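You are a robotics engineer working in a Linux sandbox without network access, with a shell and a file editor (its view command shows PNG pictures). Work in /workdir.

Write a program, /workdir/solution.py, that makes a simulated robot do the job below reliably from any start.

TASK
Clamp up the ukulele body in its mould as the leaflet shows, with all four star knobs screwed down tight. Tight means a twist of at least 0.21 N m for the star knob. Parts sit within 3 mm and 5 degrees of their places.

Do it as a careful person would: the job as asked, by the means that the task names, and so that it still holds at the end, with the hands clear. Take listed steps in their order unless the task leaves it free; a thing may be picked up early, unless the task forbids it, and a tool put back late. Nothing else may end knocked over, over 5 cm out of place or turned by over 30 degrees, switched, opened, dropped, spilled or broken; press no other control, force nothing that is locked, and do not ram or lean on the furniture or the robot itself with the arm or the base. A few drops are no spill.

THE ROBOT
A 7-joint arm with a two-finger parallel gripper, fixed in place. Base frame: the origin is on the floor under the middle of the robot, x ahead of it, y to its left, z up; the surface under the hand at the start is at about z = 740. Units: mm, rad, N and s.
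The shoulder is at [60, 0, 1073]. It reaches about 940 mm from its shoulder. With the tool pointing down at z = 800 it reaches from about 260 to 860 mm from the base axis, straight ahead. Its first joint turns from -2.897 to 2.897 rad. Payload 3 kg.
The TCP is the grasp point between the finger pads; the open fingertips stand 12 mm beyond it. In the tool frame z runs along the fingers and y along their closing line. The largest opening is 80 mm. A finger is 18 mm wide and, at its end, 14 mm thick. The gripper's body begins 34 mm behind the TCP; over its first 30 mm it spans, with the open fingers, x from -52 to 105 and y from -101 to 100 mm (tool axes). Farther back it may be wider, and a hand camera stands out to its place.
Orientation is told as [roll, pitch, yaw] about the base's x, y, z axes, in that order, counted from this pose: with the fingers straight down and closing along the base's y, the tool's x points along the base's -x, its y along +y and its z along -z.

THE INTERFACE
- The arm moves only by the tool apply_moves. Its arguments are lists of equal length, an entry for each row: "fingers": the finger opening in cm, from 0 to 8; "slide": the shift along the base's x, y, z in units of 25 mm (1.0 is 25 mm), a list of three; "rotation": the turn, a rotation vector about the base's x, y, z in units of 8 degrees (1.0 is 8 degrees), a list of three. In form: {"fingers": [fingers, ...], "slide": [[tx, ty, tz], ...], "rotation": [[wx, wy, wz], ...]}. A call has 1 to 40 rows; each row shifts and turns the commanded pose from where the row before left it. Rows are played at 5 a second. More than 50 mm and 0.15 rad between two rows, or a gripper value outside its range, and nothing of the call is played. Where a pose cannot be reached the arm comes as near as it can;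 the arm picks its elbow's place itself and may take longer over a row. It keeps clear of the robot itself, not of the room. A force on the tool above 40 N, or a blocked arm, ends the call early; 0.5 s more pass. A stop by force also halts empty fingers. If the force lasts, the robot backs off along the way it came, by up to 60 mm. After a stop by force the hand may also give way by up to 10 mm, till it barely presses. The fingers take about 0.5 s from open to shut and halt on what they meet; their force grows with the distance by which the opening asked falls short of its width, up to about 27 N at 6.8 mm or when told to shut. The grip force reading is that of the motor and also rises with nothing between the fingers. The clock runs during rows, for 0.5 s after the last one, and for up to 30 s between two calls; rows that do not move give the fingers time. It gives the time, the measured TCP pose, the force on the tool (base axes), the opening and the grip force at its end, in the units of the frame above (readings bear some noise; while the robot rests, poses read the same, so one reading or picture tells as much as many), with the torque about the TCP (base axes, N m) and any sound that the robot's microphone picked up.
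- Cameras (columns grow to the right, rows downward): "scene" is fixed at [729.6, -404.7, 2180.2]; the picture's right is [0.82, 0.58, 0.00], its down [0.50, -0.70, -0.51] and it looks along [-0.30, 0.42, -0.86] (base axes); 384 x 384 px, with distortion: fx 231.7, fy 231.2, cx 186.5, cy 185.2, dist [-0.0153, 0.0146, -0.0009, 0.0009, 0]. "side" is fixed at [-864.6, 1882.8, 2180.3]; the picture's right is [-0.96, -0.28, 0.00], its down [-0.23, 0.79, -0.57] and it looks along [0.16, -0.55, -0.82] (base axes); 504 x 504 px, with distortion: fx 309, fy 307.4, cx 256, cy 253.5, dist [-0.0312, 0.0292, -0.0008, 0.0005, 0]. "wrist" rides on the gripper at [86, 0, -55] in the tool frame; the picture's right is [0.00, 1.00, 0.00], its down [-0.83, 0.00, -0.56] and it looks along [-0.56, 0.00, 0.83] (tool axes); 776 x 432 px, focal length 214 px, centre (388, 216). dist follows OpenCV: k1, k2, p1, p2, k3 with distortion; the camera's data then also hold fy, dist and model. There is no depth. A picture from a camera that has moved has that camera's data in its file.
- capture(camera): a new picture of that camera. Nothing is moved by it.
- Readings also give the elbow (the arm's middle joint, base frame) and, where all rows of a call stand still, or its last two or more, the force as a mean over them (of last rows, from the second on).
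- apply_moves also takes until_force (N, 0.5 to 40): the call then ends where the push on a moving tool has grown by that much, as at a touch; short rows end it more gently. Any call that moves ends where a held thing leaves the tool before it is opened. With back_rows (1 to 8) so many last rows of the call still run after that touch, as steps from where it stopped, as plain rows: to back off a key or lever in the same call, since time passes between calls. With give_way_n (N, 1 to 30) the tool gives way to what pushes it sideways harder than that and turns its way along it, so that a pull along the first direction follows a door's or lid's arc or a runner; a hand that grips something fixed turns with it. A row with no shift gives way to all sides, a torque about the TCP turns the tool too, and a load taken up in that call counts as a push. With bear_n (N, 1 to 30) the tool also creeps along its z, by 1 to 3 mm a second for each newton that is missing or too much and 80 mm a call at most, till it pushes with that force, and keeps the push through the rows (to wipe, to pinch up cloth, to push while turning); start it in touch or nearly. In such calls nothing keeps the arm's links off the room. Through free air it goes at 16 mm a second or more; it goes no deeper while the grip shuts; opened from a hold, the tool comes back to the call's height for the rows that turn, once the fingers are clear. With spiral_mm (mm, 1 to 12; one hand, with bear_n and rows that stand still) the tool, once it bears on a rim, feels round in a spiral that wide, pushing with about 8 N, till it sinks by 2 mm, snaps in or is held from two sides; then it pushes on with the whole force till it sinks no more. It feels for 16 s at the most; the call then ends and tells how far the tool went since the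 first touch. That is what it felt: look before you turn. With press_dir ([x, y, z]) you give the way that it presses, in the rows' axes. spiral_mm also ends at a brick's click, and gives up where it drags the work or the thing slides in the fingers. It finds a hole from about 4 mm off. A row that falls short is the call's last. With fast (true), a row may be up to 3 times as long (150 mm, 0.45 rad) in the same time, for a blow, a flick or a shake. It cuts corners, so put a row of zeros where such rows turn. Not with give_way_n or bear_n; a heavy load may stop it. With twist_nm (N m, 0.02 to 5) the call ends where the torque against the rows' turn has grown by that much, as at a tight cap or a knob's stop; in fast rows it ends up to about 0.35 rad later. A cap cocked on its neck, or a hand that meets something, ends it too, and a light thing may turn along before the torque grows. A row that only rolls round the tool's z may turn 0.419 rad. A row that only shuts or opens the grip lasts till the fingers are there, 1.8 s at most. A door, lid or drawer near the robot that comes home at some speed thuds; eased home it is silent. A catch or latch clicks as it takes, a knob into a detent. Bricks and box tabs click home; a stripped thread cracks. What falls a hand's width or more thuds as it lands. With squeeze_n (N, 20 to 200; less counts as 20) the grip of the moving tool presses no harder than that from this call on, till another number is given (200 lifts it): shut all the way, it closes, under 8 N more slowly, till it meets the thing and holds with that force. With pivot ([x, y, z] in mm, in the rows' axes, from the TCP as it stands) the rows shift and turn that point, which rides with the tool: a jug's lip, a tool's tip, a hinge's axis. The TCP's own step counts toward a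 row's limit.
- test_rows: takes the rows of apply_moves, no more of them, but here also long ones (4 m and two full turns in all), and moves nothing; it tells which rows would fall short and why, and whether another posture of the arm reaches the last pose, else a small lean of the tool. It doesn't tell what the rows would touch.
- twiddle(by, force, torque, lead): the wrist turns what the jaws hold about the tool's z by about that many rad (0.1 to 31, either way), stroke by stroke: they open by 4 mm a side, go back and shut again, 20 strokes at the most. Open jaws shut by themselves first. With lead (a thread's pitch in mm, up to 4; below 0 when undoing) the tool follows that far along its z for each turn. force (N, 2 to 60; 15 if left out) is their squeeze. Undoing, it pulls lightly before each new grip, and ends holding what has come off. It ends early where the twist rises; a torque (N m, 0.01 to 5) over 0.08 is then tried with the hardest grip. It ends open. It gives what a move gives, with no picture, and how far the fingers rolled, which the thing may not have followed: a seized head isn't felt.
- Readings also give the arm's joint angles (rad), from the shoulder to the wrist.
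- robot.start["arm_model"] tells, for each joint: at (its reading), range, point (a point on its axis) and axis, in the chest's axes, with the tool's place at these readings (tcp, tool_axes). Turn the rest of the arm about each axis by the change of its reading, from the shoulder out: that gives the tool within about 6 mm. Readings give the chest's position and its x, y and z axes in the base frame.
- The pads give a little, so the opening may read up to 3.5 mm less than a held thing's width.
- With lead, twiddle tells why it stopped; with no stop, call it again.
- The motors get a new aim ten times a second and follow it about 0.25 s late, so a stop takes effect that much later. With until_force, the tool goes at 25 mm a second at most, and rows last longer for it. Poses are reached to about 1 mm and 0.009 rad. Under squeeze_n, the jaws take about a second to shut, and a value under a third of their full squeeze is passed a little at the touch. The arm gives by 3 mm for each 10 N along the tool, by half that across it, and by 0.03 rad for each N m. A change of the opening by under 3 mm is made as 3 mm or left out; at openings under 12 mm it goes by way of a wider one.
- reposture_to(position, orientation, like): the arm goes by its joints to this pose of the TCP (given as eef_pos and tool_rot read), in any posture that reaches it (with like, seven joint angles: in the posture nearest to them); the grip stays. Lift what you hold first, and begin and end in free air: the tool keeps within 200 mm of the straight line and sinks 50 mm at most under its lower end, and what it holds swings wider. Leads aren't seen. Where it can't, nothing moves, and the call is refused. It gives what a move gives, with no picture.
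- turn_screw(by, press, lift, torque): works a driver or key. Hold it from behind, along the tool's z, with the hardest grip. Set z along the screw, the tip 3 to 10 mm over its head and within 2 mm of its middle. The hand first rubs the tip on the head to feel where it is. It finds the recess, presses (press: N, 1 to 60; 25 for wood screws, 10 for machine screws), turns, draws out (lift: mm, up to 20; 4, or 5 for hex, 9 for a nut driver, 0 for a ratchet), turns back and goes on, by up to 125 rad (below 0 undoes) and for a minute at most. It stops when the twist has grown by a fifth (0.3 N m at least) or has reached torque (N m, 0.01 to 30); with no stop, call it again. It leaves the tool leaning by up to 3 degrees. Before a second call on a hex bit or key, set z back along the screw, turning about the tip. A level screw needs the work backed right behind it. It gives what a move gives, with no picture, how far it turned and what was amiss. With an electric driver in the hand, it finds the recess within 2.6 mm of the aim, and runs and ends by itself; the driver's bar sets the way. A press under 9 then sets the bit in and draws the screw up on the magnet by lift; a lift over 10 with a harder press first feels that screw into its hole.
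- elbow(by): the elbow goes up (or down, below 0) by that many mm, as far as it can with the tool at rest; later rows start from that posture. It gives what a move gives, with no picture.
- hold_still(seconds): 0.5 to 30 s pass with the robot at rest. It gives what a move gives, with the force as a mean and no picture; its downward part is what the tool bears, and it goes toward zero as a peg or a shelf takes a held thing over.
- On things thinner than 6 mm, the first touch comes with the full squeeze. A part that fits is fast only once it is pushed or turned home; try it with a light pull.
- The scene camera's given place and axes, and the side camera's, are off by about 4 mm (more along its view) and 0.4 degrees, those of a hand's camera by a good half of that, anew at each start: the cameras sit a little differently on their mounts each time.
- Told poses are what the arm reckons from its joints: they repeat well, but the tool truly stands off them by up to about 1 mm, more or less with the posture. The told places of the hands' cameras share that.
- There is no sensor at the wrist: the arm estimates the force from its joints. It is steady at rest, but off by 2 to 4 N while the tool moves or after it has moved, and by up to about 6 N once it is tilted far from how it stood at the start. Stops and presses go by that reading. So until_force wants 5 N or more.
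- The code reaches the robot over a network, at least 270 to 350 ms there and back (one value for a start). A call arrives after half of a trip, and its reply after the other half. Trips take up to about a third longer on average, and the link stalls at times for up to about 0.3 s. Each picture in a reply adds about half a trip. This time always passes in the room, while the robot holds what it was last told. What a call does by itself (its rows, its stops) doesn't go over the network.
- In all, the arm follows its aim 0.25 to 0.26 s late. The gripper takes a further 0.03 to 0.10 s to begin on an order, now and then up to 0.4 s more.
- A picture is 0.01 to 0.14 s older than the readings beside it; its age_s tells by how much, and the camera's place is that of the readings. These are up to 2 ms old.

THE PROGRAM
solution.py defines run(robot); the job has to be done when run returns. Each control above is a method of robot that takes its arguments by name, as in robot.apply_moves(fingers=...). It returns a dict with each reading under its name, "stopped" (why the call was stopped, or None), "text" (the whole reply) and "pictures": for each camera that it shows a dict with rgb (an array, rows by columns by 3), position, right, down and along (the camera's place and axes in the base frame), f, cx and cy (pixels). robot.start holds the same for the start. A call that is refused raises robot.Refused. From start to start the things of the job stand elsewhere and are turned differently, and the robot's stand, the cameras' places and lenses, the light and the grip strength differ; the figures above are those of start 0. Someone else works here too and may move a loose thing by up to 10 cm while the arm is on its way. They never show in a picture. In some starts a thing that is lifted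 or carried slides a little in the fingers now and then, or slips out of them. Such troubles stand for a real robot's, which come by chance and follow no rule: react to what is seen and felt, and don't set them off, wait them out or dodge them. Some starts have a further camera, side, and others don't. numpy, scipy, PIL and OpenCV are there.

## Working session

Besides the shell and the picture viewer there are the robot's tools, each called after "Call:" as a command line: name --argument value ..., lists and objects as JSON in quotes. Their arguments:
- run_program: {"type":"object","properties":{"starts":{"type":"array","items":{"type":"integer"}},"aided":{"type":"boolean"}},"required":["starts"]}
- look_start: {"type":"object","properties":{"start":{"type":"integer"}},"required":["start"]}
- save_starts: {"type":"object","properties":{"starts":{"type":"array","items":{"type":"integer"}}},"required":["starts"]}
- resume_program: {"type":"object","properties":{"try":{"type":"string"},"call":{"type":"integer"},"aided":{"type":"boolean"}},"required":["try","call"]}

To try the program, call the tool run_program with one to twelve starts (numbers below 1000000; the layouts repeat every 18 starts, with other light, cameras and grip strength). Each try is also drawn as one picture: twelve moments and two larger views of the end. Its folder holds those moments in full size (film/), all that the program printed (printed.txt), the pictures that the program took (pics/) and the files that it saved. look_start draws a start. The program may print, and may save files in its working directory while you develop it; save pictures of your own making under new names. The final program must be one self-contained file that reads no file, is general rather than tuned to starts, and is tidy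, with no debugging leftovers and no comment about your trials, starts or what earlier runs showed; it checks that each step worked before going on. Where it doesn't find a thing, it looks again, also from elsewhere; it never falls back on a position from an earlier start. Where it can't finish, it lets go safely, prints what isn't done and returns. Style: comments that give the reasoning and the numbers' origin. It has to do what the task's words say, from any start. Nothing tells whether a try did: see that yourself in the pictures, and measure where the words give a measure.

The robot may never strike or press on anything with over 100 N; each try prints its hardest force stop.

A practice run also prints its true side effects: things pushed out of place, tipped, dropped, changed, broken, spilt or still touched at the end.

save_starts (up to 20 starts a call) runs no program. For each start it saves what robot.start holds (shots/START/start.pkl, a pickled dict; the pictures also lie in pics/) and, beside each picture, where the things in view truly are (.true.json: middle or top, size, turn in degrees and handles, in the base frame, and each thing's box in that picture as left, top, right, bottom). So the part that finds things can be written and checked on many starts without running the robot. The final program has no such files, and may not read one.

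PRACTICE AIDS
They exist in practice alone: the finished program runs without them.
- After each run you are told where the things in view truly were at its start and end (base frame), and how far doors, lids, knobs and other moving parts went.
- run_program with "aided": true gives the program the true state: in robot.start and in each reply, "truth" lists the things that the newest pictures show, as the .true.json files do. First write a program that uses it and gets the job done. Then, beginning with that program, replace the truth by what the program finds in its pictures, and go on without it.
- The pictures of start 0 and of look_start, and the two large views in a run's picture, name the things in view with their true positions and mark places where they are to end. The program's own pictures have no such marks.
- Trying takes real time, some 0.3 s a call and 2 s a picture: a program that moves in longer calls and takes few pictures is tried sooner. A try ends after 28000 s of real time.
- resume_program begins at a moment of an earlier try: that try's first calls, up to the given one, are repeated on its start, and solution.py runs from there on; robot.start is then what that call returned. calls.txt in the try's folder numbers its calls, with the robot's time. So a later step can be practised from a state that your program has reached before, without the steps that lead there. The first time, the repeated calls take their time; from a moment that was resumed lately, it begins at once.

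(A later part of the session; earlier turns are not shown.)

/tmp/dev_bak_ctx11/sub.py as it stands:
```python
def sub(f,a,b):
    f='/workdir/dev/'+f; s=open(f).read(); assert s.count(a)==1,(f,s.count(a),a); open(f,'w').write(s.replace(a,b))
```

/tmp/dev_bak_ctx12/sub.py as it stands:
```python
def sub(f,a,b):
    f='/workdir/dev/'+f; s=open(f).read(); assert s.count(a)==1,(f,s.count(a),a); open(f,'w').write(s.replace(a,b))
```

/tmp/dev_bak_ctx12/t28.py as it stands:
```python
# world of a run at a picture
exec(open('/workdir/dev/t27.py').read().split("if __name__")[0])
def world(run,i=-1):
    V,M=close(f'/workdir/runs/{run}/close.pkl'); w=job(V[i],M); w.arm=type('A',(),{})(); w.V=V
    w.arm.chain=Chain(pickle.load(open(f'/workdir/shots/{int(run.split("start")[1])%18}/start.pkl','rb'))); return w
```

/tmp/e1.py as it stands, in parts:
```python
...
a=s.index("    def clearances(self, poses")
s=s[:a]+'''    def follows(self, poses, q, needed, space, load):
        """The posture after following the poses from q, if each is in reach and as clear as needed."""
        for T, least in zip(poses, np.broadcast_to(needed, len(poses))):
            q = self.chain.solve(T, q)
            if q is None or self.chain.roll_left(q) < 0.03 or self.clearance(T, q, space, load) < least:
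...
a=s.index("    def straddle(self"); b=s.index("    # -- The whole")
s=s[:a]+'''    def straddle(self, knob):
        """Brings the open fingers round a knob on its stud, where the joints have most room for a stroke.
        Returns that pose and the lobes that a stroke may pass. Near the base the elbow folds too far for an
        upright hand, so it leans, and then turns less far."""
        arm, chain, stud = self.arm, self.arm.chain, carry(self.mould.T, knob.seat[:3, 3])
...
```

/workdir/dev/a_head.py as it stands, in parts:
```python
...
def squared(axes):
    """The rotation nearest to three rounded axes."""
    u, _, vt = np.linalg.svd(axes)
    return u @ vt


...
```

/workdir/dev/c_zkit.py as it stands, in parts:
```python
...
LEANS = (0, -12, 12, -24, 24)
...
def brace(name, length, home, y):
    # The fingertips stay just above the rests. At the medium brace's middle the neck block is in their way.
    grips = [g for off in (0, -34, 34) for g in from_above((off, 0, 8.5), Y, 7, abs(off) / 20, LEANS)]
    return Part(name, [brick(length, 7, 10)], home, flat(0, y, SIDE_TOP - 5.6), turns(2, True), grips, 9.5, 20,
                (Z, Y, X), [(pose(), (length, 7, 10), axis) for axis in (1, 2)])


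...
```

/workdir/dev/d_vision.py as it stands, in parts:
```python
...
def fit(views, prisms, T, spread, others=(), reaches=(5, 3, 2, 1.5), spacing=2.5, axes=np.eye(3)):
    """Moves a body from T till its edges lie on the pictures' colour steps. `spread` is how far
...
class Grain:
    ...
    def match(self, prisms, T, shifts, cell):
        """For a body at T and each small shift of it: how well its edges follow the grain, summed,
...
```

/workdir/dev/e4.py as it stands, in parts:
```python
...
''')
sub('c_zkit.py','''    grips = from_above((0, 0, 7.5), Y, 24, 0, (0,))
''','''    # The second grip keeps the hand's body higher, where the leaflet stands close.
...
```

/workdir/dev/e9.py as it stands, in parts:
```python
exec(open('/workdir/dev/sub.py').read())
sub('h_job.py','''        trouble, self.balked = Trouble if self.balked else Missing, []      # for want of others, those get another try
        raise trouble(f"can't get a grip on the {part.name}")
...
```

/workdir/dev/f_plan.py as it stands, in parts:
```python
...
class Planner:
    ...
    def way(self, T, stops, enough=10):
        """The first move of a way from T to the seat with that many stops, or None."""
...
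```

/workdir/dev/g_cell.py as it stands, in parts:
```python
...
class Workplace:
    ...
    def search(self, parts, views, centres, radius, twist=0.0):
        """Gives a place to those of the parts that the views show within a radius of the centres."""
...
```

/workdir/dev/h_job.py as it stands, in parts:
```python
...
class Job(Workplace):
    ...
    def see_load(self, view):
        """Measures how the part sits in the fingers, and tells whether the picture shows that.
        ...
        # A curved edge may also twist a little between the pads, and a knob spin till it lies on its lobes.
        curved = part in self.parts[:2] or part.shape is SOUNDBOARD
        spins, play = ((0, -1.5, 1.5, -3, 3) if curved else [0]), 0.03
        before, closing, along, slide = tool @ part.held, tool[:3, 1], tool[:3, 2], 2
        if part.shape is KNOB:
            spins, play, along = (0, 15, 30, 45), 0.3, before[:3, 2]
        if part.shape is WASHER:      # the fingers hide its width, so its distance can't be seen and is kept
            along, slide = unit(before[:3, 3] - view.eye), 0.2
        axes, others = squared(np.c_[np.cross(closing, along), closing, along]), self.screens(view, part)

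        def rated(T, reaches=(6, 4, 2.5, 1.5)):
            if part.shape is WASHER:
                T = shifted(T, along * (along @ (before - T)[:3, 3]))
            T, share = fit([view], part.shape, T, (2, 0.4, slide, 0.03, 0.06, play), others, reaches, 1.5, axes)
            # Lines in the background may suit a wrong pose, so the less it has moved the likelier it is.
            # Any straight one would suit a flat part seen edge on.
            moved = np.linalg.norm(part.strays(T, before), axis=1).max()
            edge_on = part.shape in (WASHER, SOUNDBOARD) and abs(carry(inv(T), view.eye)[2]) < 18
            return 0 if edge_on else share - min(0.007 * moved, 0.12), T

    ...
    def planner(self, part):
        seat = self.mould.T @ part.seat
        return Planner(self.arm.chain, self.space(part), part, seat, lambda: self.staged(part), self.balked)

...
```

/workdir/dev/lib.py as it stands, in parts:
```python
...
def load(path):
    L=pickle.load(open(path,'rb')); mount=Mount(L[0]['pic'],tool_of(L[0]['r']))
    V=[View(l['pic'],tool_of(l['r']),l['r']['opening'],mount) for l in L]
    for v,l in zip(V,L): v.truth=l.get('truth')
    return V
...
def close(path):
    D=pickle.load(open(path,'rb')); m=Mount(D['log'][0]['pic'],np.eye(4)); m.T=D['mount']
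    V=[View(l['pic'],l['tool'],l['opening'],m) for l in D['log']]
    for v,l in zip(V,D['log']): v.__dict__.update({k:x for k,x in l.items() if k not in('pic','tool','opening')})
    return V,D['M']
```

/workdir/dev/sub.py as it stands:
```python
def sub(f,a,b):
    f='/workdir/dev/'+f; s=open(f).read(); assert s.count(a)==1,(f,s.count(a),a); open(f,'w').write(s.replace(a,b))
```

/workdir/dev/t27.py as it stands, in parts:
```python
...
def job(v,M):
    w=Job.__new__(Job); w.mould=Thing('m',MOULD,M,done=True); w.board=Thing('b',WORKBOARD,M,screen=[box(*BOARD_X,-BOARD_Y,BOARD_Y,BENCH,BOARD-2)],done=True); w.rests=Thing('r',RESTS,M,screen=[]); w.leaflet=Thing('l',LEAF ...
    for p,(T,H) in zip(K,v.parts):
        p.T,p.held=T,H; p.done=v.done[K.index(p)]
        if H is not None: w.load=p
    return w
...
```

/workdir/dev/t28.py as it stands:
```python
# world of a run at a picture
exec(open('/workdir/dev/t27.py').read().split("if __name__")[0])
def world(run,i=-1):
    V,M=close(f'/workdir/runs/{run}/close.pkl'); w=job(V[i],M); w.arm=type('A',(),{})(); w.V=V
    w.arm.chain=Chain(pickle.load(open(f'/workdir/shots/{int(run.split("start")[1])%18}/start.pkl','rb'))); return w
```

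```bash
cd /workdir; grep "^\[\(89\|90\|91\|92\|93\|94\|95\) " runs/054_start197/log.txt | grep -v "hop\|guess" | cut -c1-190 | head -30; for r in runs/054_*; do echo $r $(grep -c "enter [0-9]" $r/log.txt) $(grep "enter [0-9]" $r/log.txt | awk '{print $5}' | sort | uniq -c | tr '\n' ' '); done
```

```text
[89 c393 714s]   refit washer [-0.39  0.51 -0.18 -0.01  0.02  0.  ] 0.92
[90 c396 716s]   refit washer [-0.44  0.3  -0.13 -0.01  0.01  0.  ] 0.92
[90 c396 716s] plan star knob stops 0 cost 1.75 grip [0. 0. 8.] [0. 1. 0.] tilt [0. 0.]
[91 c399 719s]   refit star knob [ 0.78 -0.93  1.75 -0.01 -0.04 -0.13] 0.95
[91 c402 721s]   gripped 0.0 [-1.   0.7  0.8] [-0.19  0.38 -0.45 -0.09 -0.02 -0.32]
[91 c404 721s] TROUBLE the fingers didn't get hold of the star knob 35.0 [-131.81  453.97  811.7 ] 0] | joints allow a turn about the tool's z of: [3.491, -3.316] | chest position: [0.0, 0.0
[91 c404 721s] hunt star knob 0 [-132.18  453.48  752.7 ]
[94 c413 728s]   review star knob [ 0.22 -0.17  0.36  0.02  0.04  0.16] 0.93
[94 c413 728s]   review star knob [-1.56 -0.96 -0.56  0.04 -0.04  0.57] 0.84
[94 c413 733s] found star knob 0.9 at [-92.  407.5 762.2] up [0. 0. 1.] x [ 1.   -0.07  0.  ]
[94 c413 734s] plan star knob stops 0 cost 1.78 grip [0. 0. 8.] [0. 1. 0.] tilt [0. 0.]
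[95 c416 736s]   refit star knob [-0.42 -0.81  1.68  0.01 -0.03 -0.02] 0.93
[95 c419 738s]   gripped 25.8 [-0.5  2.   1.3] [-0.12 -0.11 -0.08 -0.01 -0.18 -0.35]
runs/054_start180 20 19 0 1 1.0
runs/054_start181 22 19 0 2 1.0 1 1.5
runs/054_start182 36 21 0 7 1.0 4 1.5 2 2.0 2 2.5
runs/054_start183 20 19 0 1 1.0
runs/054_start184 27 20 0 3 1.0 2 1.5 1 2.0 1 2.5
runs/054_start185 22 19 0 2 1.0 1 1.5
runs/054_start186 23 19 0 4 1.0
runs/054_start189 28 19 0 7 1.0 2 1.5
runs/054_start192 21 19 0 2 1.0
runs/054_start193 27 19 0 6 1.0 2 1.5
runs/054_start196 23 19 0 4 1.0
runs/054_start197 22 19 0 3 1.0
```

```bash
cd /workdir; cat > dev/t61.py <<'P'
import glob,re,sys
name=sys.argv[1]
for r in sorted(glob.glob('/workdir/runs/054_*')+glob.glob('/workdir/runs/045_*')+glob.glob('/workdir/runs/04[0-4]_*')):
    try: L=open(r+'/log.txt').read().split('\n')
    except: continue
    cur=None
    for l in L:
        if 'plan ' in l and '] plan' in l:
            if cur: print(r[-12:],*cur)
            cur=[re.sub(r'\s+',' ',re.search(r'grip (.*?) tilt',l)[1]),'held',None,'enters',0] if f'plan {name} stops 0' in l else None
        elif cur and '  held' in l and cur[2] is None: cur[2]=re.search(r'held (\[.*?\])',l)[1]
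        elif cur and '  enter' in l: cur[4]+=1
        elif cur and '] ==' in l: cur.append('OK'); print(r[-12:],*cur); cur=None
P
for n in "medium brace" "short brace" "long brace"; do echo $n; python3 dev/t61.py "$n" | cut -c1-110 | tail -32; done
```

```text
medium brace
045_start126 [34. 0. 8.5] [0. 1. 0.] held [-0.22  0.33 -0.87] enters 1 OK
045_start127 [34. 0. 8.5] [0. 1. 0.] held [ 0.52  0.21 -0.77] enters 1 OK
045_start128 [-34. 0. 8.5] [0. 1. 0.] held [-0.63  0.18 -0.28] enters 2 OK
045_start130 [-34. 0. 8.5] [0. 1. 0.] held [-0.81  0.2   0.16] enters 2 OK
045_start131 [-34. 0. 8.5] [-0. -1. -0.] held [ 0.12  0.33 -0.68] enters 1 OK
045_start132 [-34. 0. 8.5] [0. 1. 0.] held None enters 0
045_start132 [-34. 0. 8.5] [-0. -1. -0.] held [0.6  0.02 0.81] enters 1 OK
045_start139 [-34. 0. 8.5] [0. 1. 0.] held [-0.9   0.03 -0.28] enters 2 OK
045_start140 [34. 0. 8.5] [-0. -1. -0.] held [-1.77  0.19  1.1 ] enters 3 OK
045_start142 [-34. 0. 8.5] [-0. -1. -0.] held [ 0.14  0.24 -0.7 ] enters 1 OK
045_start143 [-34. 0. 8.5] [-0. -1. -0.] held [ 1.17  0.1  -0.27] enters 1 OK
045_start157 [34. 0. 8.5] [-0. -1. -0.] held [-1.34  0.52  1.25] enters 1 OK
045_start175 [-34. 0. 8.5] [0. 1. 0.] held [-0.89  0.25  1.  ] enters 2 OK
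054_start180 [34. 0. 8.5] [0. 1. 0.] held [-0.21  0.23 -0.36] enters 1 OK
054_start181 [-34. 0. 8.5] [-0. -1. -0.] held [ 0.25  0.18 -0.43] enters 1 OK
054_start182 [-34. 0. 8.5] [0. 1. 0.] held [-2.3   0.13  1.09] enters 7
054_start182 [-34. 0. 8.5] [-0. -1. -0.] held [-0.75  0.08 -1.55] enters 7
054_start182 [-34. 0. 8.5] [-0. -1. -0.] held [ 1.06  0.09 -1.03] enters 1 OK
054_start183 [34. 0. 8.5] [0. 1. 0.] held [ 0.09  0.21 -0.68] enters 1 OK
054_start184 [-34. 0. 8.5] [0. 1. 0.] held [-2.23 -0.07  1.39] enters 7
054_start184 [-34. 0. 8.5] [-0. -1. -0.] held [ 0.43  0.08 -0.29] enters 1 OK
054_start185 [34. 0. 8.5] [0. 1. 0.] held [ 0.06  0.27 -0.62] enters 1 OK
054_start186 [34. 0. 8.5] [-0. -1. -0.] held [-1.75  0.4   0.59] enters 2 OK
054_start189 [-34. 0. 8.5] [0. 1. 0.] held [-1.77  0.29  0.98] enters 3 OK
054_start192 [-34. 0. 8.5] [-0. -1. -0.] held [ 0.45  0.27 -0.38] enters 2 OK
054_start193 [-34. 0. 8.5] [0. 1. 0.] held [-1.78  0.24  0.97] enters 4 OK
054_start196 [-34. 0. 8.5] [-0. -1. -0.] held [ 0.28 -0.01 -0.36] enters 2 OK
054_start197 [-34. 0. 8.5] [-0. -1. -0.] held [-0.04  0.37 -0.65] enters 1 OK
short brace
045_start126 [0. 0. 8.5] [0. 1. 0.] held [ 0.5   0.31 -0.38] enters 1 OK
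045_start127 [0. 0. 8.5] [0. 1. 0.] held [-0.75  0.21  0.23] enters 1 OK
045_start128 [0. 0. 8.5] [-0. -1. -0.] held [-0.49  0.12  0.05] enters 1 OK
045_start130 [0. 0. 8.5] [-0. -1. -0.] held [-1.2   0.19  0.31] enters 2 OK
045_start131 [0. 0. 8.5] [-0. -1. -0.] held [-0.83  0.25  0.69] enters 1 OK
045_start132 [0. 0. 8.5] [-0. -1. -0.] held None enters 0
045_start132 [0. 0. 8.5] [0. 1. 0.] held [-0.27  0.17 -1.02] enters 1 OK
045_start139 [0. 0. 8.5] [0. 1. 0.] held [ 0.32 -0.04 -0.14] enters 2 OK
045_start140 [0. 0. 8.5] [-0. -1. -0.] held [-0.15  0.22  0.26] enters 1 OK
045_start142 [0. 0. 8.5] [-0. -1. -0.] held [-0.41  0.25  0.71] enters 2 OK
045_start143 [0. 0. 8.5] [-0. -1. -0.] held [-0.8   0.16  0.4 ] enters 1 OK
045_start157 [0. 0. 8.5] [0. 1. 0.] held [ 0.14  0.3  -0.12] enters 1 OK
045_start175 [0. 0. 8.5] [-0. -1. -0.] held [ 0.14  0.18 -0.34] enters 1 OK
054_start180 [0. 0. 8.5] [0. 1. 0.] held [-0.04  0.29  0.14] enters 1 OK
054_start181 [0. 0. 8.5] [-0. -1. -0.] held [-0.9   0.19 -0.02] enters 1 OK
054_start182 [0. 0. 8.5] [0. 1. 0.] held [ 0.1   0.08 -0.23] enters 2 OK
054_start183 [0. 0. 8.5] [-0. -1. -0.] held [ 0.09  0.13 -0.23] enters 1 OK
054_start184 [0. 0. 8.5] [-0. -1. -0.] held [-0.49  0.08 -0.03] enters 2 OK
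054_start185 [0. 0. 8.5] [0. 1. 0.] held [-0.69  0.23  0.18] enters 2 OK
054_start186 [0. 0. 8.5] [0. 1. 0.] held [-0.17  0.3  -0.62] enters 1 OK
054_start189 [0. 0. 8.5] [0. 1. 0.] held [-0.86  0.19  0.33] enters 2 OK
054_start192 [0. 0. 8.5] [0. 1. 0.] held [-0.58  0.22 -0.21] enters 2 OK
054_start193 [0. 0. 8.5] [0. 1. 0.] held [-0.52  0.23 -0.04] enters 1 OK
054_start196 [0. 0. 8.5] [-0. -1. -0.] held [-0.64  0.03 -0.25] enters 2 OK
054_start197 [0. 0. 8.5] [-0. -1. -0.] held [-0.03  0.35 -0.63] enters 2 OK
long brace
045_start126 [0. 0. 8.5] [-0. -1. -0.] held [-0.35  0.41  0.62] enters 1 OK
045_start127 [0. 0. 8.5] [0. 1. 0.] held [0.2  0.32 0.49] enters 1 OK
045_start128 [0. 0. 8.5] [0. 1. 0.] held [0.24 0.23 0.94] enters 2 OK
045_start130 [0. 0. 8.5] [0. 1. 0.] held [-0.2   0.21 -0.36] enters 2 OK
045_start131 [0. 0. 8.5] [0. 1. 0.] held [ 0.29  0.32 -0.42] enters 1 OK
045_start132 [0. 0. 8.5] [0. 1. 0.] held None enters 0
045_start132 [0. 0. 8.5] [0. 1. 0.] held [0.33 0.15 0.58] enters 2 OK
045_start139 [0. 0. 8.5] [0. 1. 0.] held [0.08 0.08 0.12] enters 2 OK
045_start140 [0. 0. 8.5] [0. 1. 0.] held [ 0.36  0.25 -0.45] enters 2 OK
045_start142 [0. 0. 8.5] [0. 1. 0.] held [0.1  0.3  0.38] enters 2 OK
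045_start143 [0. 0. 8.5] [0. 1. 0.] held [0.06 0.23 0.83] enters 2 OK
045_start157 [0. 0. 8.5] [-0. -1. -0.] held [0.31 0.48 0.73] enters 1 OK
045_start175 [0. 0. 8.5] [-0. -1. -0.] held [-0.29  0.21  0.2 ] enters 3 OK
054_start180 [0. 0. 8.5] [0. 1. 0.] held [ 0.54  0.28 -0.57] enters 1 OK
054_start181 [0. 0. 8.5] [0. 1. 0.] held [0.21 0.35 0.17] enters 2 OK
054_start182 [0. 0. 8.5] [-0. -1. -0.] held [ 0.1   0.1  -0.02] enters 2 OK
054_start183 [0. 0. 8.5] [0. 1. 0.] held [-0.1   0.24 -0.05] enters 1 OK
054_start184 [0. 0. 8.5] [0. 1. 0.] held [-0.23  0.01  0.75] enters 1 OK
054_start185 [0. 0. 8.5] [0. 1. 0.] held [0.06 0.26 0.51] enters 3 OK
054_start186 [0. 0. 8.5] [-0. -1. -0.] held [0.32 0.38 0.21] enters 1 OK
054_start189 [0. 0. 8.5] [0. 1. 0.] held [-0.31  0.25  0.13] enters 2 OK
054_start192 [0. 0. 8.5] [-0. -1. -0.] held [-0.07  0.3   0.49] enters 1 OK
054_start193 [0. 0. 8.5] [0. 1. 0.] held [-0.01  0.29 -0.36] enters 2 OK
054_start196 [0. 0. 8.5] [0. 1. 0.] held [-0.04  0.03  0.3 ] enters 1 OK
054_start197 [0. 0. 8.5] [0. 1. 0.] held [0.11 0.39 0.  ] enters 2 OK
```

```bash
cd /workdir; python3 - <<'P'
exec(open('/workdir/dev/sub.py').read())
sub('c_zkit.py','''abs(off) / 20, LEANS)]
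''','''abs(off) / 20, LEANS)]
    for grip in grips:      # a short stub on the camera's side shows too little for its distance to be told
        grip.cost += 2 * (grip.T[0, 0] * grip.T[0, 3] > 0)
''')
P
cat > dev/t62.py <<'P'
exec(open("/workdir/dev/t28.py").read())
import re
for s in (180,182,184,186,189,193):
    run=f'054_start{s}'; l=[l for l in open(f'/workdir/runs/{run}/log.txt') if 'plan medium' in l][0]; i=int(re.match(r'\[(\d+)',l)[1])
    w=world(run,i); p=w.parts[7]; m=w.planner(p).way(p.T,0); print(s,m.cost,m.grip.T[:3,3],m.grip.T[:3,1],l[:110].strip())
P
python3 dev/t62.py; for n in "bent side" "neck block" "tail block" "waist spreader" soundboard "clamp bar" washer "star knob"; do echo $n; python3 dev/t61.py "$n" | grep 054_ | awk '{k=$0; sub(/^[^ ]* /,"",k); sub(/ held.*/,"",k); e=$0; sub(/.*enters /,"",e); a[k]=a[k] e ","} END{for(k in a) print "  ",k,a[k]}' | sed 's/ OK//g' | cut -c1-200; done
```

```text
180 5.617967075106559 [34.   0.   8.5] [0. 1. 0.] [70 c323 733s] plan medium brace stops 0 cost 5.62 grip [34.   0.   8.5] [0. 1. 0.] tilt [0. 0.]
182 7.613736285397405 [-34.    0.    8.5] [0. 1. 0.] [57 c254 528s] plan medium brace stops 0 cost 5.61 grip [-34.    0.    8.5] [0. 1. 0.] tilt [0. 0.]
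184 7.5869581594335465 [-34.    0.    8.5] [0. 1. 0.] [47 c198 461s] plan medium brace stops 0 cost 5.59 grip [-34.    0.    8.5] [0. 1. 0.] tilt [0. 0.]
186 7.648373871312516 [34.   0.   8.5] [-0. -1. -0.] [46 c192 430s] plan medium brace stops 0 cost 5.65 grip [34.   0.   8.5] [-0. -1. -0.] tilt [0. 0.]
189 5.745403571510966 [-34.    0.    8.5] [-0. -1. -0.] [54 c236 492s] plan medium brace stops 0 cost 5.58 grip [-34.    0.    8.5] [0. 1. 0.] tilt [0. 0.]
193 7.888170528797704 [34.   0.   8.5] [-0. -1. -0.] [62 c273 816s] plan medium brace stops 0 cost 5.89 grip [-34.    0.    8.5] [0. 1. 0.] tilt [0. 0.]
bent side
   [-63.8 9.69 26.5 ] [-0.84 -0.55 -0. ] 1,0,1,1,1,1,1,1,1,0,1,1,1,1,
   [63.8 9.69 26.5 ] [-0.84 0.55 -0. ] 1,1,1,1,1,1,1,1,1,1,1,1,
neck block
   [ 0. 4.5 26.5] [1. 0. 0.] 1,
   [ 0. 4.5 26.5] [-1. -0. -0.] 0,1,1,1,1,1,
   [ 0. -4.5 26.5] [1. 0. 0.] 1,1,1,1,1,1,
tail block
   [ 0. 4.5 26.5] [1. 0. 0.] 1,1,1,
   [ 0. -4.5 26.5] [-1. -0. -0.] 1,1,1,1,1,1,1,1,1,
waist spreader
   [ 0. 0. 12.] [0. 1. 0.] 1,1,1,1,1,1,1,1,1,
   [ 0. 0. 12.] [-0. -1. -0.] 1,1,1,
soundboard
   [ 36.54 -36.03 10.5 ] [-0.98 -0.21 -0. ] 1,2,1,1,1,
   [-36.54 -36.03 10.5 ] [-0.98 0.21 0. ] 3,2,1,1,1,4,4,
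clamp bar
   [-10. 0. 12.] [0. 1. 0.] 1,1,1,1,1,1,1,1,1,1,1,1,
   [-10. 0. 7.5] [0. 1. 0.] 1,1,1,1,1,1,1,1,1,1,1,1,
washer
   [0. 0. 9.] [-0. -1. -0.] 1,1,1,1,1,1,1,1,1,1,1,2,1,1,1,1,1,1,
   [ 0. 0. 11.4] [-0. -1. -0.] 1,
   [0. 0. 9.] [0. 1. 0.] 1,1,1,1,1,1,1,1,1,1,1,1,1,1,1,1,1,1,1,1,1,1,1,1,0,1,1,1,1,1,
star knob
   [ 0. 0. 12.5] [-1. -0. -0.] 1,1,1,1,1,2,
   [ 0. 0. 12.5] [-0. -1. -0.] 1,1,
   [0. 0. 8.] [0. 1. 0.] 2,1,1,1,1,1,1,1,1,1,1,1,2,2,2,1,1,1,2,1,0,1,
   [0. 0. 8.] [-1. -0. -0.] 1,1,
   [0. 0. 8.] [-0. -1. -0.] 1,1,1,1,1,1,1,1,1,1,2,1,
   [0. 0. 8.] [0.97 0.26 0. ] 1,2,
   [0. 0. 8.] [-0.97 0.26 -0. ] 1,2,
   [ 0. 0. 12.5] [1. 0. 0.] 1,
```

```bash
cd /workdir; python3 - <<'P'
exec(open('/workdir/dev/sub.py').read())
sub('h_job.py','''        axes, others = squared(''','''        # A brace is too narrow to tell its distance by, which would pass for a shift along it.
        lengthwise = 0.4 if part in self.parts[5:8] and abs(part.held[0, 0]) > 0.9 else 2
        axes, others = squared(''')
sub('h_job.py','''            T, share = fit([view], part.shape, T, (2, 0.4, slide, 0.03, 0.06, play), others, reaches, 1.5, axes)
''','''            spread = lengthwise, 0.4, slide, 0.03, 0.06, play
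            T, share = fit([view], part.shape, T, spread, others, reaches, 1.5, axes)
''')
sub('c_zkit.py','''    for grip in grips:      # a short stub on the camera's side shows too little for its distance to be told
        grip.cost += 2 * (grip.T[0, 0] * grip.T[0, 3] > 0)
''','''    for grip in grips:      # the camera should face the longer end
        grip.cost += grip.T[0, 0] * grip.T[0, 3] > 0
''')
P
cat > dev/t63.py <<'P'
exec(open("/workdir/dev/t28.py").read())
import re,glob
def say(*a): print('     new',*a[1:4])
for r in sorted(glob.glob('/workdir/runs/054_*')):
    run=r.split('/')[-1]; L=open(r+'/log.txt').read().split('\n'); V,M=close(r+'/close.pkl')
    for name in ('medium','short'):
        k=[k for k,l in enumerate(L) if f'plan {name} brace stops 0' in l][0]; l=[l for l in L[k:] if '  held' in l][0]; i=int(re.match(r'\[(\d+)',l)[1])
        w=job(V[i-1],M); w.grip=w.load.grips[0]; w.arm=type('A',(),{'opening':6})(); print(run,name,l[l.index('held'):][:60],end=''); w.see_load(V[i-1])
P
python3 dev/t63.py 2>&1 | cut -c1-190
```

```text
054_start180 medium held [-0.21  0.23 -0.36] [ 0.45 -0.28  0.08] 0.94 6.0     new [-0.2   0.23 -0.35] [ 0.47 -0.3   0.08] 0.9376460926460054
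054_start180 short held [-0.04  0.29  0.14] [ 0.69 -0.11 -0.02] 0.91 6.0     new [-0.01  0.3   0.12] [ 0.71 -0.09 -0.01] 0.9138587680268796
054_start181 medium held [ 0.25  0.18 -0.43] [ 0.26 -0.76  0.08] 0.94 6.1     new [ 0.22  0.19 -0.46] [ 0.29 -0.73  0.07] 0.9359616857513765
054_start181 short held [-0.9   0.19 -0.02] [-0.58 -1.41  0.02] 0.9 6.1     new [-0.27  0.18 -0.62] [-0.65 -0.99  0.02] 0.8858539068837518
054_start182 medium held [-2.3   0.13  1.09] [ 0.78 -0.41  0.19] 0.92 6.2     new [-0.34  0.17 -0.48] [0.91 0.19 0.2 ] 0.8804602572891806
054_start182 short held [ 0.1   0.08 -0.23] [ 0.06 -0.76  0.03] 0.91 6.2     new [ 0.11  0.08 -0.24] [ 0.04 -0.76  0.03] 0.9211282049554863
054_start183 medium held [ 0.09  0.21 -0.68] [ 0.29 -1.19  0.03] 0.92 6.4     new [ 0.17  0.17 -0.72] [ 0.25 -1.46  0.06] 0.9223230009769072
054_start183 short held [ 0.09  0.13 -0.23] [-0.08  0.03  0.16] 0.86 6.4     new [ 0.04  0.12 -0.17] [-0.09 -0.01  0.16] 0.8583904168552245
054_start184 medium held [-2.23 -0.07  1.39] [-0.16 -0.51 -0.08] 0.9 5.9     new [-0.3   0.02 -0.11] [-0.11  0.06 -0.03] 0.8643908544086882
054_start184 short held [-0.49  0.08 -0.03] [ 0.57 -1.16 -0.  ] 0.93 5.9     new [-0.13  0.08 -0.37] [ 0.37 -0.93  0.01] 0.9209546182733417
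054_start185 medium held [ 0.06  0.27 -0.62] [ 0.28 -0.88  0.01] 0.94 6.2     new [ 0.07  0.27 -0.61] [ 0.28 -0.89  0.01] 0.9432584858134817
054_start185 short held [-0.69  0.23  0.18] [ 0.49 -0.57  0.12] 0.93 6.2     new [-0.24  0.24 -0.31] [ 0.5  -0.23  0.1 ] 0.9246532163514686
054_start186 medium held [-1.75  0.4   0.59] [ 0.69 -0.69  0.07] 0.89 6.1     new [-0.2   0.38 -0.7 ] [ 0.62 -0.2   0.  ] 0.8655613360159486
054_start186 short held [-0.17  0.3  -0.62] [ 0.2  -0.19  0.02] 0.94 6.1     new [-0.06  0.3  -0.73] [ 0.19 -0.12  0.02] 0.9108995325539126
054_start189 medium held [-1.77  0.29  0.98] [ 0.57 -1.54  0.23] 0.89 6.5     new [-0.1   0.25 -0.44] [ 0.52 -0.97  0.28] 0.8480205343488681
054_start189 short held [-0.86  0.19  0.33] [ 0.54 -0.95  0.13] 0.94 6.5     new [-0.24  0.19 -0.27] [ 0.45 -0.54  0.13] 0.9337118861163147
054_start192 medium held [ 0.45  0.27 -0.38] [ 0.21 -0.81 -0.24] 0.93 6.1     new [ 0.43  0.27 -0.37] [ 0.2  -0.8  -0.24] 0.926871541275939
054_start192 short held [-0.58  0.22 -0.21] [ 0.   -0.27 -0.17] 0.93 6.1     new [-0.22  0.22 -0.55] [ 0.   -0.05 -0.17] 0.9338939432936604
054_start193 medium held [-1.78  0.24  0.97] [ 0.43 -0.4   0.03] 0.93 6.0     new [-0.14  0.28 -0.18] [0.2  0.02 0.05] 0.8750766854643368
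054_start193 short held [-0.52  0.23 -0.04] [ 0.18 -0.41  0.07] 0.94 6.0     new [-0.29  0.24 -0.27] [ 0.05 -0.23  0.06] 0.92466633617784
054_start196 medium held [ 0.28 -0.01 -0.36] [ 0.12 -0.79  0.1 ] 0.93 6.2     new [ 0.26 -0.01 -0.37] [ 0.13 -0.76  0.1 ] 0.9358667911721643
054_start196 short held [-0.64  0.03 -0.25] [ 0.01 -1.7  -0.05] 0.93 6.2     new [-0.27  0.   -0.24] [ 0.25 -0.72  0.01] 0.9008120922978848
054_start197 medium held [-0.04  0.37 -0.65] [ 0.5  -0.32  0.02] 0.93 6.1     new [-0.03  0.37 -0.65] [ 0.49 -0.34  0.02] 0.9277299851223488
054_start197 short held [-0.03  0.35 -0.63] [ 0.62 -0.44 -0.  ] 0.9 6.1     new [ 0.03  0.35 -0.68] [ 0.58 -0.4   0.  ] 0.8979500064494168
```

```bash
cd /workdir; python3 - <<'P'
exec(open('/workdir/dev/sub.py').read())
sub('h_job.py''',''' if part in self.parts[5:8] and abs(part.held[0, 0]) > 0.9 else 2''',''' if part in self.parts[5:8] else 2''')
P
for r in runs/054_*; do echo $r; awk '/plan soundboard stops 0/{f=1} f{print} /== soundboard/{if(f)exit}' $r/log.txt | grep "held\|enter\|mould\|down\|==" | grep -v STOP | sed 's/^[^]]*\] *//' | cut -c1-130; done | head -120
```

```text
runs/054_start180
held [-2.41  0.52 -0.39] [ 0.34  1.54 -3.73] 0.76 34.8
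mould [-0.31 -0.01  0.41] [ 0.03 -0.12  0.03] 0.92
held [-0.08  0.03  0.05] [ 0.08  0.16 -0.06] 0.92 34.8
enter 0 None [0.1 0.2 0.1] heights -4.26 -3.65 [ 0.19 -0.06  6.65 -0.1   0.04  0.04]
down None [0.2 0.  0.2] [-0.21 -0.06  0.05 -0.1   0.04  0.04]
== soundboard 0.95 0.94 [ 0.29 -0.27 -0.68 -0.05 -0.03  0.03] [ 0.25 -0.28 -0.78 -0.08 -0.06  0.04]
runs/054_start181
held [ 0.07 -0.37 -0.24] [ 0.57 -0.1   0.34] 0.89 35.2
mould [-0.34  0.14  0.07] [ 0.15 -0.02 -0.04] 0.9
held [ 0.06 -0.08  0.13] [-0.07 -0.88  0.16] 0.93 35.2
enter 0 None [-2.1 -0.4 -0.9] heights -6.44 1.25 [ 0.37  0.07  8.    1.35 -0.29 -0.29]
held [0.2  0.01 0.21] [ 0.01 -1.18  0.11] 0.92 35.2
enter 1.0 None [-0.6 -0.1 -0.7] heights -5.28 0.25 [ 0.37  0.42  8.08  1.05  0.06 -0.13]
held [0.05 0.05 0.03] [ 0.09 -0.32 -0.04] 0.94 35.2
enter 1.5 None [ 0.8  1.3 -0.6] heights -3.72 -3.3 [-0.48  0.44  7.09  0.08  0.    0.03]
down None [-1.   1.2 -0.2] [-0.31  0.26  0.36  0.09  0.06 -0.03]
== soundboard 0.96 0.96 [-0.33  0.02 -0.36 -0.07  0.   -0.08] [-0.32  0.04 -0.38 -0.13  0.04 -0.09]
runs/054_start182
held [ 0.11 -0.39 -0.19] [0.38 0.03 1.24] 0.87 35.3
mould [-0.14  0.    0.05] [ 0.05 -0.07 -0.03] 0.91
held [-0.5  -0.02 -0.27] [-0.08  2.24  0.18] 0.88 35.3
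enter 0 None [ 1.6  2.3 -0.5] heights -12.59 1.3 [-0.19  0.62  4.95 -2.3   0.76 -0.2 ]
held [-0.1   0.   -0.04] [-0.01  0.09  0.16] 0.95 35.3
enter 1.0 None [ 0.4  0.  -0.4] heights -3.91 -3.43 [ 0.17 -0.15  6.93  0.05  0.08 -0.19]
down None [ 0.2  1.1 -0.3] [ 0.1   0.06  0.83  0.05  0.08 -0.31]
== soundboard 0.96 0.96 [ 0.24  0.17 -0.24  0.06  0.09 -0.26] [ 0.28  0.19 -0.28  0.06  0.12 -0.27]
runs/054_start183
held [-0.25  0.45 -0.1 ] [-0.62  0.32 -1.47] 0.85 35.2
mould [-0.16  0.06  0.36] [ 0.04 -0.04 -0.06] 0.93
held [ 0.25 -0.02  0.1 ] [ 0.1  -1.19 -0.18] 0.86 35.2
enter 0 None [-0.8  2.1 -1.2] heights -6.78 -0.54 [0.46 0.78 6.94 1.09 0.25 0.01]
held [-0.12  0.02  0.02] [ 0.02  0.36 -0.05] 0.9 35.2
enter 1.0 None [ 0.3  0.8 -0.7] heights -5.13 -2.15 [ 0.4   0.08  6.96 -0.49  0.17  0.05]
down None [ 0.5  0.4 -0.7] [0.68 0.08 0.77 0.01 0.32 0.05]
== soundboard 0.97 0.97 [ 0.75 -0.15 -0.5  -0.02 -0.01  0.05] [ 0.75 -0.15 -0.58 -0.01  0.05  0.04]
runs/054_start184
held [ 0.29 -0.49 -0.21] [ 0.42 -0.14  0.43] 0.86 35.1
mould [-0.03  0.17 -0.09] [ 0.1  -0.08 -0.04] 0.92
held [ 0.06 -0.1   0.12] [-0.09 -0.68  0.16] 0.92 35.1
enter 0 None [-0.1  1.5  2.1] heights -5.86 -2.55 [ 0.47  0.07  6.4   0.61  0.07 -0.16]
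down None [-1.9  2.2  1.6] [ 0.36  0.12  0.96  0.33 -0.46 -0.15]
== soundboard 0.96 0.96 [ 0.3   0.31 -0.45 -0.01  0.07 -0.13] [ 0.35  0.31 -0.49 -0.02  0.17 -0.15]
runs/054_start185
held [ 0.01 -0.22 -0.47] [0.26 0.12 1.13] 0.87 35.2
mould [-0.2  -0.02  0.07] [ 0.16 -0.04 -0.09] 0.9
held [-0.02 -0.02  0.01] [-0.08 -0.07  0.05] 0.91 35.2
enter 0 None [ 0.2 -0.2  0.3] heights -4.61 -3.67 [-0.01 -0.15  6.46 -0.17 -0.02 -0.02]
down None [-0.5 -0.5 -0.1] [ 0.35 -0.06  0.45 -0.06 -0.05 -0.02]
== soundboard 0.94 0.94 [ 0.35  0.06 -0.51 -0.06  0.01 -0.12] [ 0.4   0.1  -0.58 -0.12  0.05 -0.14]
runs/054_start186
held [-1.1   0.03 -0.44] [ 0.58 -0.29  2.2 ] 0.84 35.1
mould [-0.51  0.12  0.1 ] [ 0.11 -0.1   0.04] 0.92
held [-0.17 -0.11  0.16] [-0.06 -0.12  0.26] 0.95 35.1
enter 0 None [-0.2 -0.6 -0.9] heights -5.45 -2.51 [-0.35 -0.24  6.62  0.44 -0.23 -0.05]
down None [ 0.4 -1.6 -0.9] [ 0.   -0.31  1.32  0.44 -0.23 -0.05]
== soundboard 0.96 0.96 [ 0.37 -0.19 -0.36  0.01  0.05 -0.09] [ 0.4  -0.17 -0.41  0.01  0.07 -0.09]
runs/054_start189
held [-0.32 -0.23 -0.33] [ 0.41 -0.14  0.7 ] 0.9 35.3
mould [-0.06 -0.14  0.13] [ 0.18 -0.04 -0.04] 0.93
held [-0.41 -0.35 -0.32] [-1.65 -0.4   0.82] 0.9 35.3
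enter 0 stopped in row 2:  [ 0.5 -0.1 -0.1] heights -5.46 3.15 [ 1.23 -0.57  9.44  0.83  1.48 -0.82]
held [-0.55  0.02 -0.35] [-0.08  2.29  0.24] 0.88 35.3
enter 1.0 None [ 0.3 -0.8 -0.2] heights -12.15 2.02 [ 0.45 -0.46  5.54 -2.51  0.5   0.03]
held [-0.57  0.07 -0.36] [0.2  2.39 0.08] 0.9 35.3
enter 1.5 None [-0.4 -1.  -0.3] heights -11.23 1.92 [ 0.2   0.41  5.95 -2.31  0.49 -0.09]
held [-0.13 -0.01 -0.16] [0.28 0.35 0.09] 0.94 35.3
enter 1.0 None [-0.2 -1.7  0.1] heights -3.49 -2.36 [ 0.59 -0.6   7.68 -0.11 -0.19 -0.04]
down None [-0.5 -1.4  0.5] [ 0.56 -0.16  0.99 -0.23 -0.17 -0.1 ]
== soundboard 0.96 0.96 [ 0.54  0.3  -0.55 -0.02  0.08  0.03] [ 0.59  0.35 -0.62 -0.07  0.13  0.02]
runs/054_start192
held [-0.3   0.74 -0.46] [-0.82  0.3  -0.86] 0.88 35.2
mould [-0.14  0.31  0.16] [-0.01  0.01 -0.05] 0.97
held [-0.06  0.02  0.08] [ 0.05  0.13 -0.09] 0.93 35.2
enter 0 None [ 0.6  0.4 -0.4] heights -5.2 -3.75 [ 0.04  0.02  6.12 -0.17 -0.2   0.16]
down None [0.9 0.2 0.3] [-0.06  0.43 -0.33 -0.11 -0.19  0.16]
== soundboard 0.96 0.96 [ 0.12 -0.13 -0.75 -0.04 -0.04  0.14] [ 0.07 -0.12 -0.87 -0.06 -0.05  0.16]
runs/054_start193
held [ 0.02  0.08 -0.23] [ 1.01 -0.45  1.89] 0.87 35.1
mould [-0.36 -0.03 -0.06] [-0.03 -0.16 -0.08] 0.91
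held [ 0.12 -0.07  0.06] [-0.11 -0.93  0.03] 0.93 35.1
enter 0 None [ 1.9 -0.5 -0.4] heights -6.1 0.04 [ 0.15  0.14  7.57  1.13 -0.15 -0.08]
held [ 0.02 -0.03  0.15] [ 0.   -0.63 -0.02] 0.93 35.1
enter 1.0 None [ 1.5 -1.   0.6] heights -5.38 -1.52 [ 0.56 -0.06  7.15  0.66 -0.18  0.1 ]
held [ 0.07 -0.06  0.22] [ 0.02 -0.99  0.03] 0.92 35.1
enter 1.5 None [ 1.4 -0.3  0.1] heights -4.7 -0.13 [ 0.12 -0.45  8.19  0.87 -0.06 -0.12]
held [0.12 0.04 0.07] [-0.   -0.53 -0.02] 0.94 35.1
enter 1.0 None [0.5 1.2 1. ] heights -3.95 -2.36 [ 0.73 -0.26  7.44  0.31 -0.02  0.07]
down None [0.5 0.1 1.5] [ 0.83 -0.16  1.44  0.31 -0.02  0.07]
== soundboard 0.96 0.96 [ 0.76 -0.51 -0.27  0.1  -0.02 -0.04] [ 0.8  -0.53 -0.35  0.14 -0.08 -0.04]
runs/054_start196
held [-0.41  0.66 -0.19] [-0.26 -0.12 -0.41] 0.89 35.6
mould [-0.39  0.29  0.74] [ 0.03 -0.03 -0.1 ] 0.95
held [-0.11  0.05  0.06] [ 0.09  0.19 -0.15] 0.95 35.6
enter 0 None [ 1.3  0.9 -0.4] heights -5.61 -3.97 [ 0.05 -0.3   5.81 -0.24 -0.13  0.08]
down None [-0.2  1.4  0.1] [ 0.05 -0.4   0.11 -0.24 -0.13  0.08]
== soundboard 0.96 0.97 [ 0.1  -0.41 -0.92  0.   -0.04  0.02] [ 0.05 -0.42 -1.05  0.01 -0.03  0.02]
runs/054_start197
held [-0.25  0.95  0.03] [-0.62  0.02 -0.27] 0.94 35.4
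mould [-0.28 -0.47  0.15] [-0.01  0.01 -0.  ] 0.96
held [-0.02  0.03 -0.03] [ 0.07  0.05 -0.07] 0.97 35.4
enter 0 None [0.8 1.1 0.5] heights -5.37 -3.4 [-0.13  0.1   6.21  0.19 -0.34 -0.13]
down None [-0.7  1.5  1.8] [-0.03  0.    1.01  0.19 -0.34 -0.13]
== soundboard 0.97 0.96 [-0.11 -0.03 -0.43 -0.03 -0.04 -0.11] [-0.14 -0.03 -0.47 -0.05 -0.09 -0.11]
```

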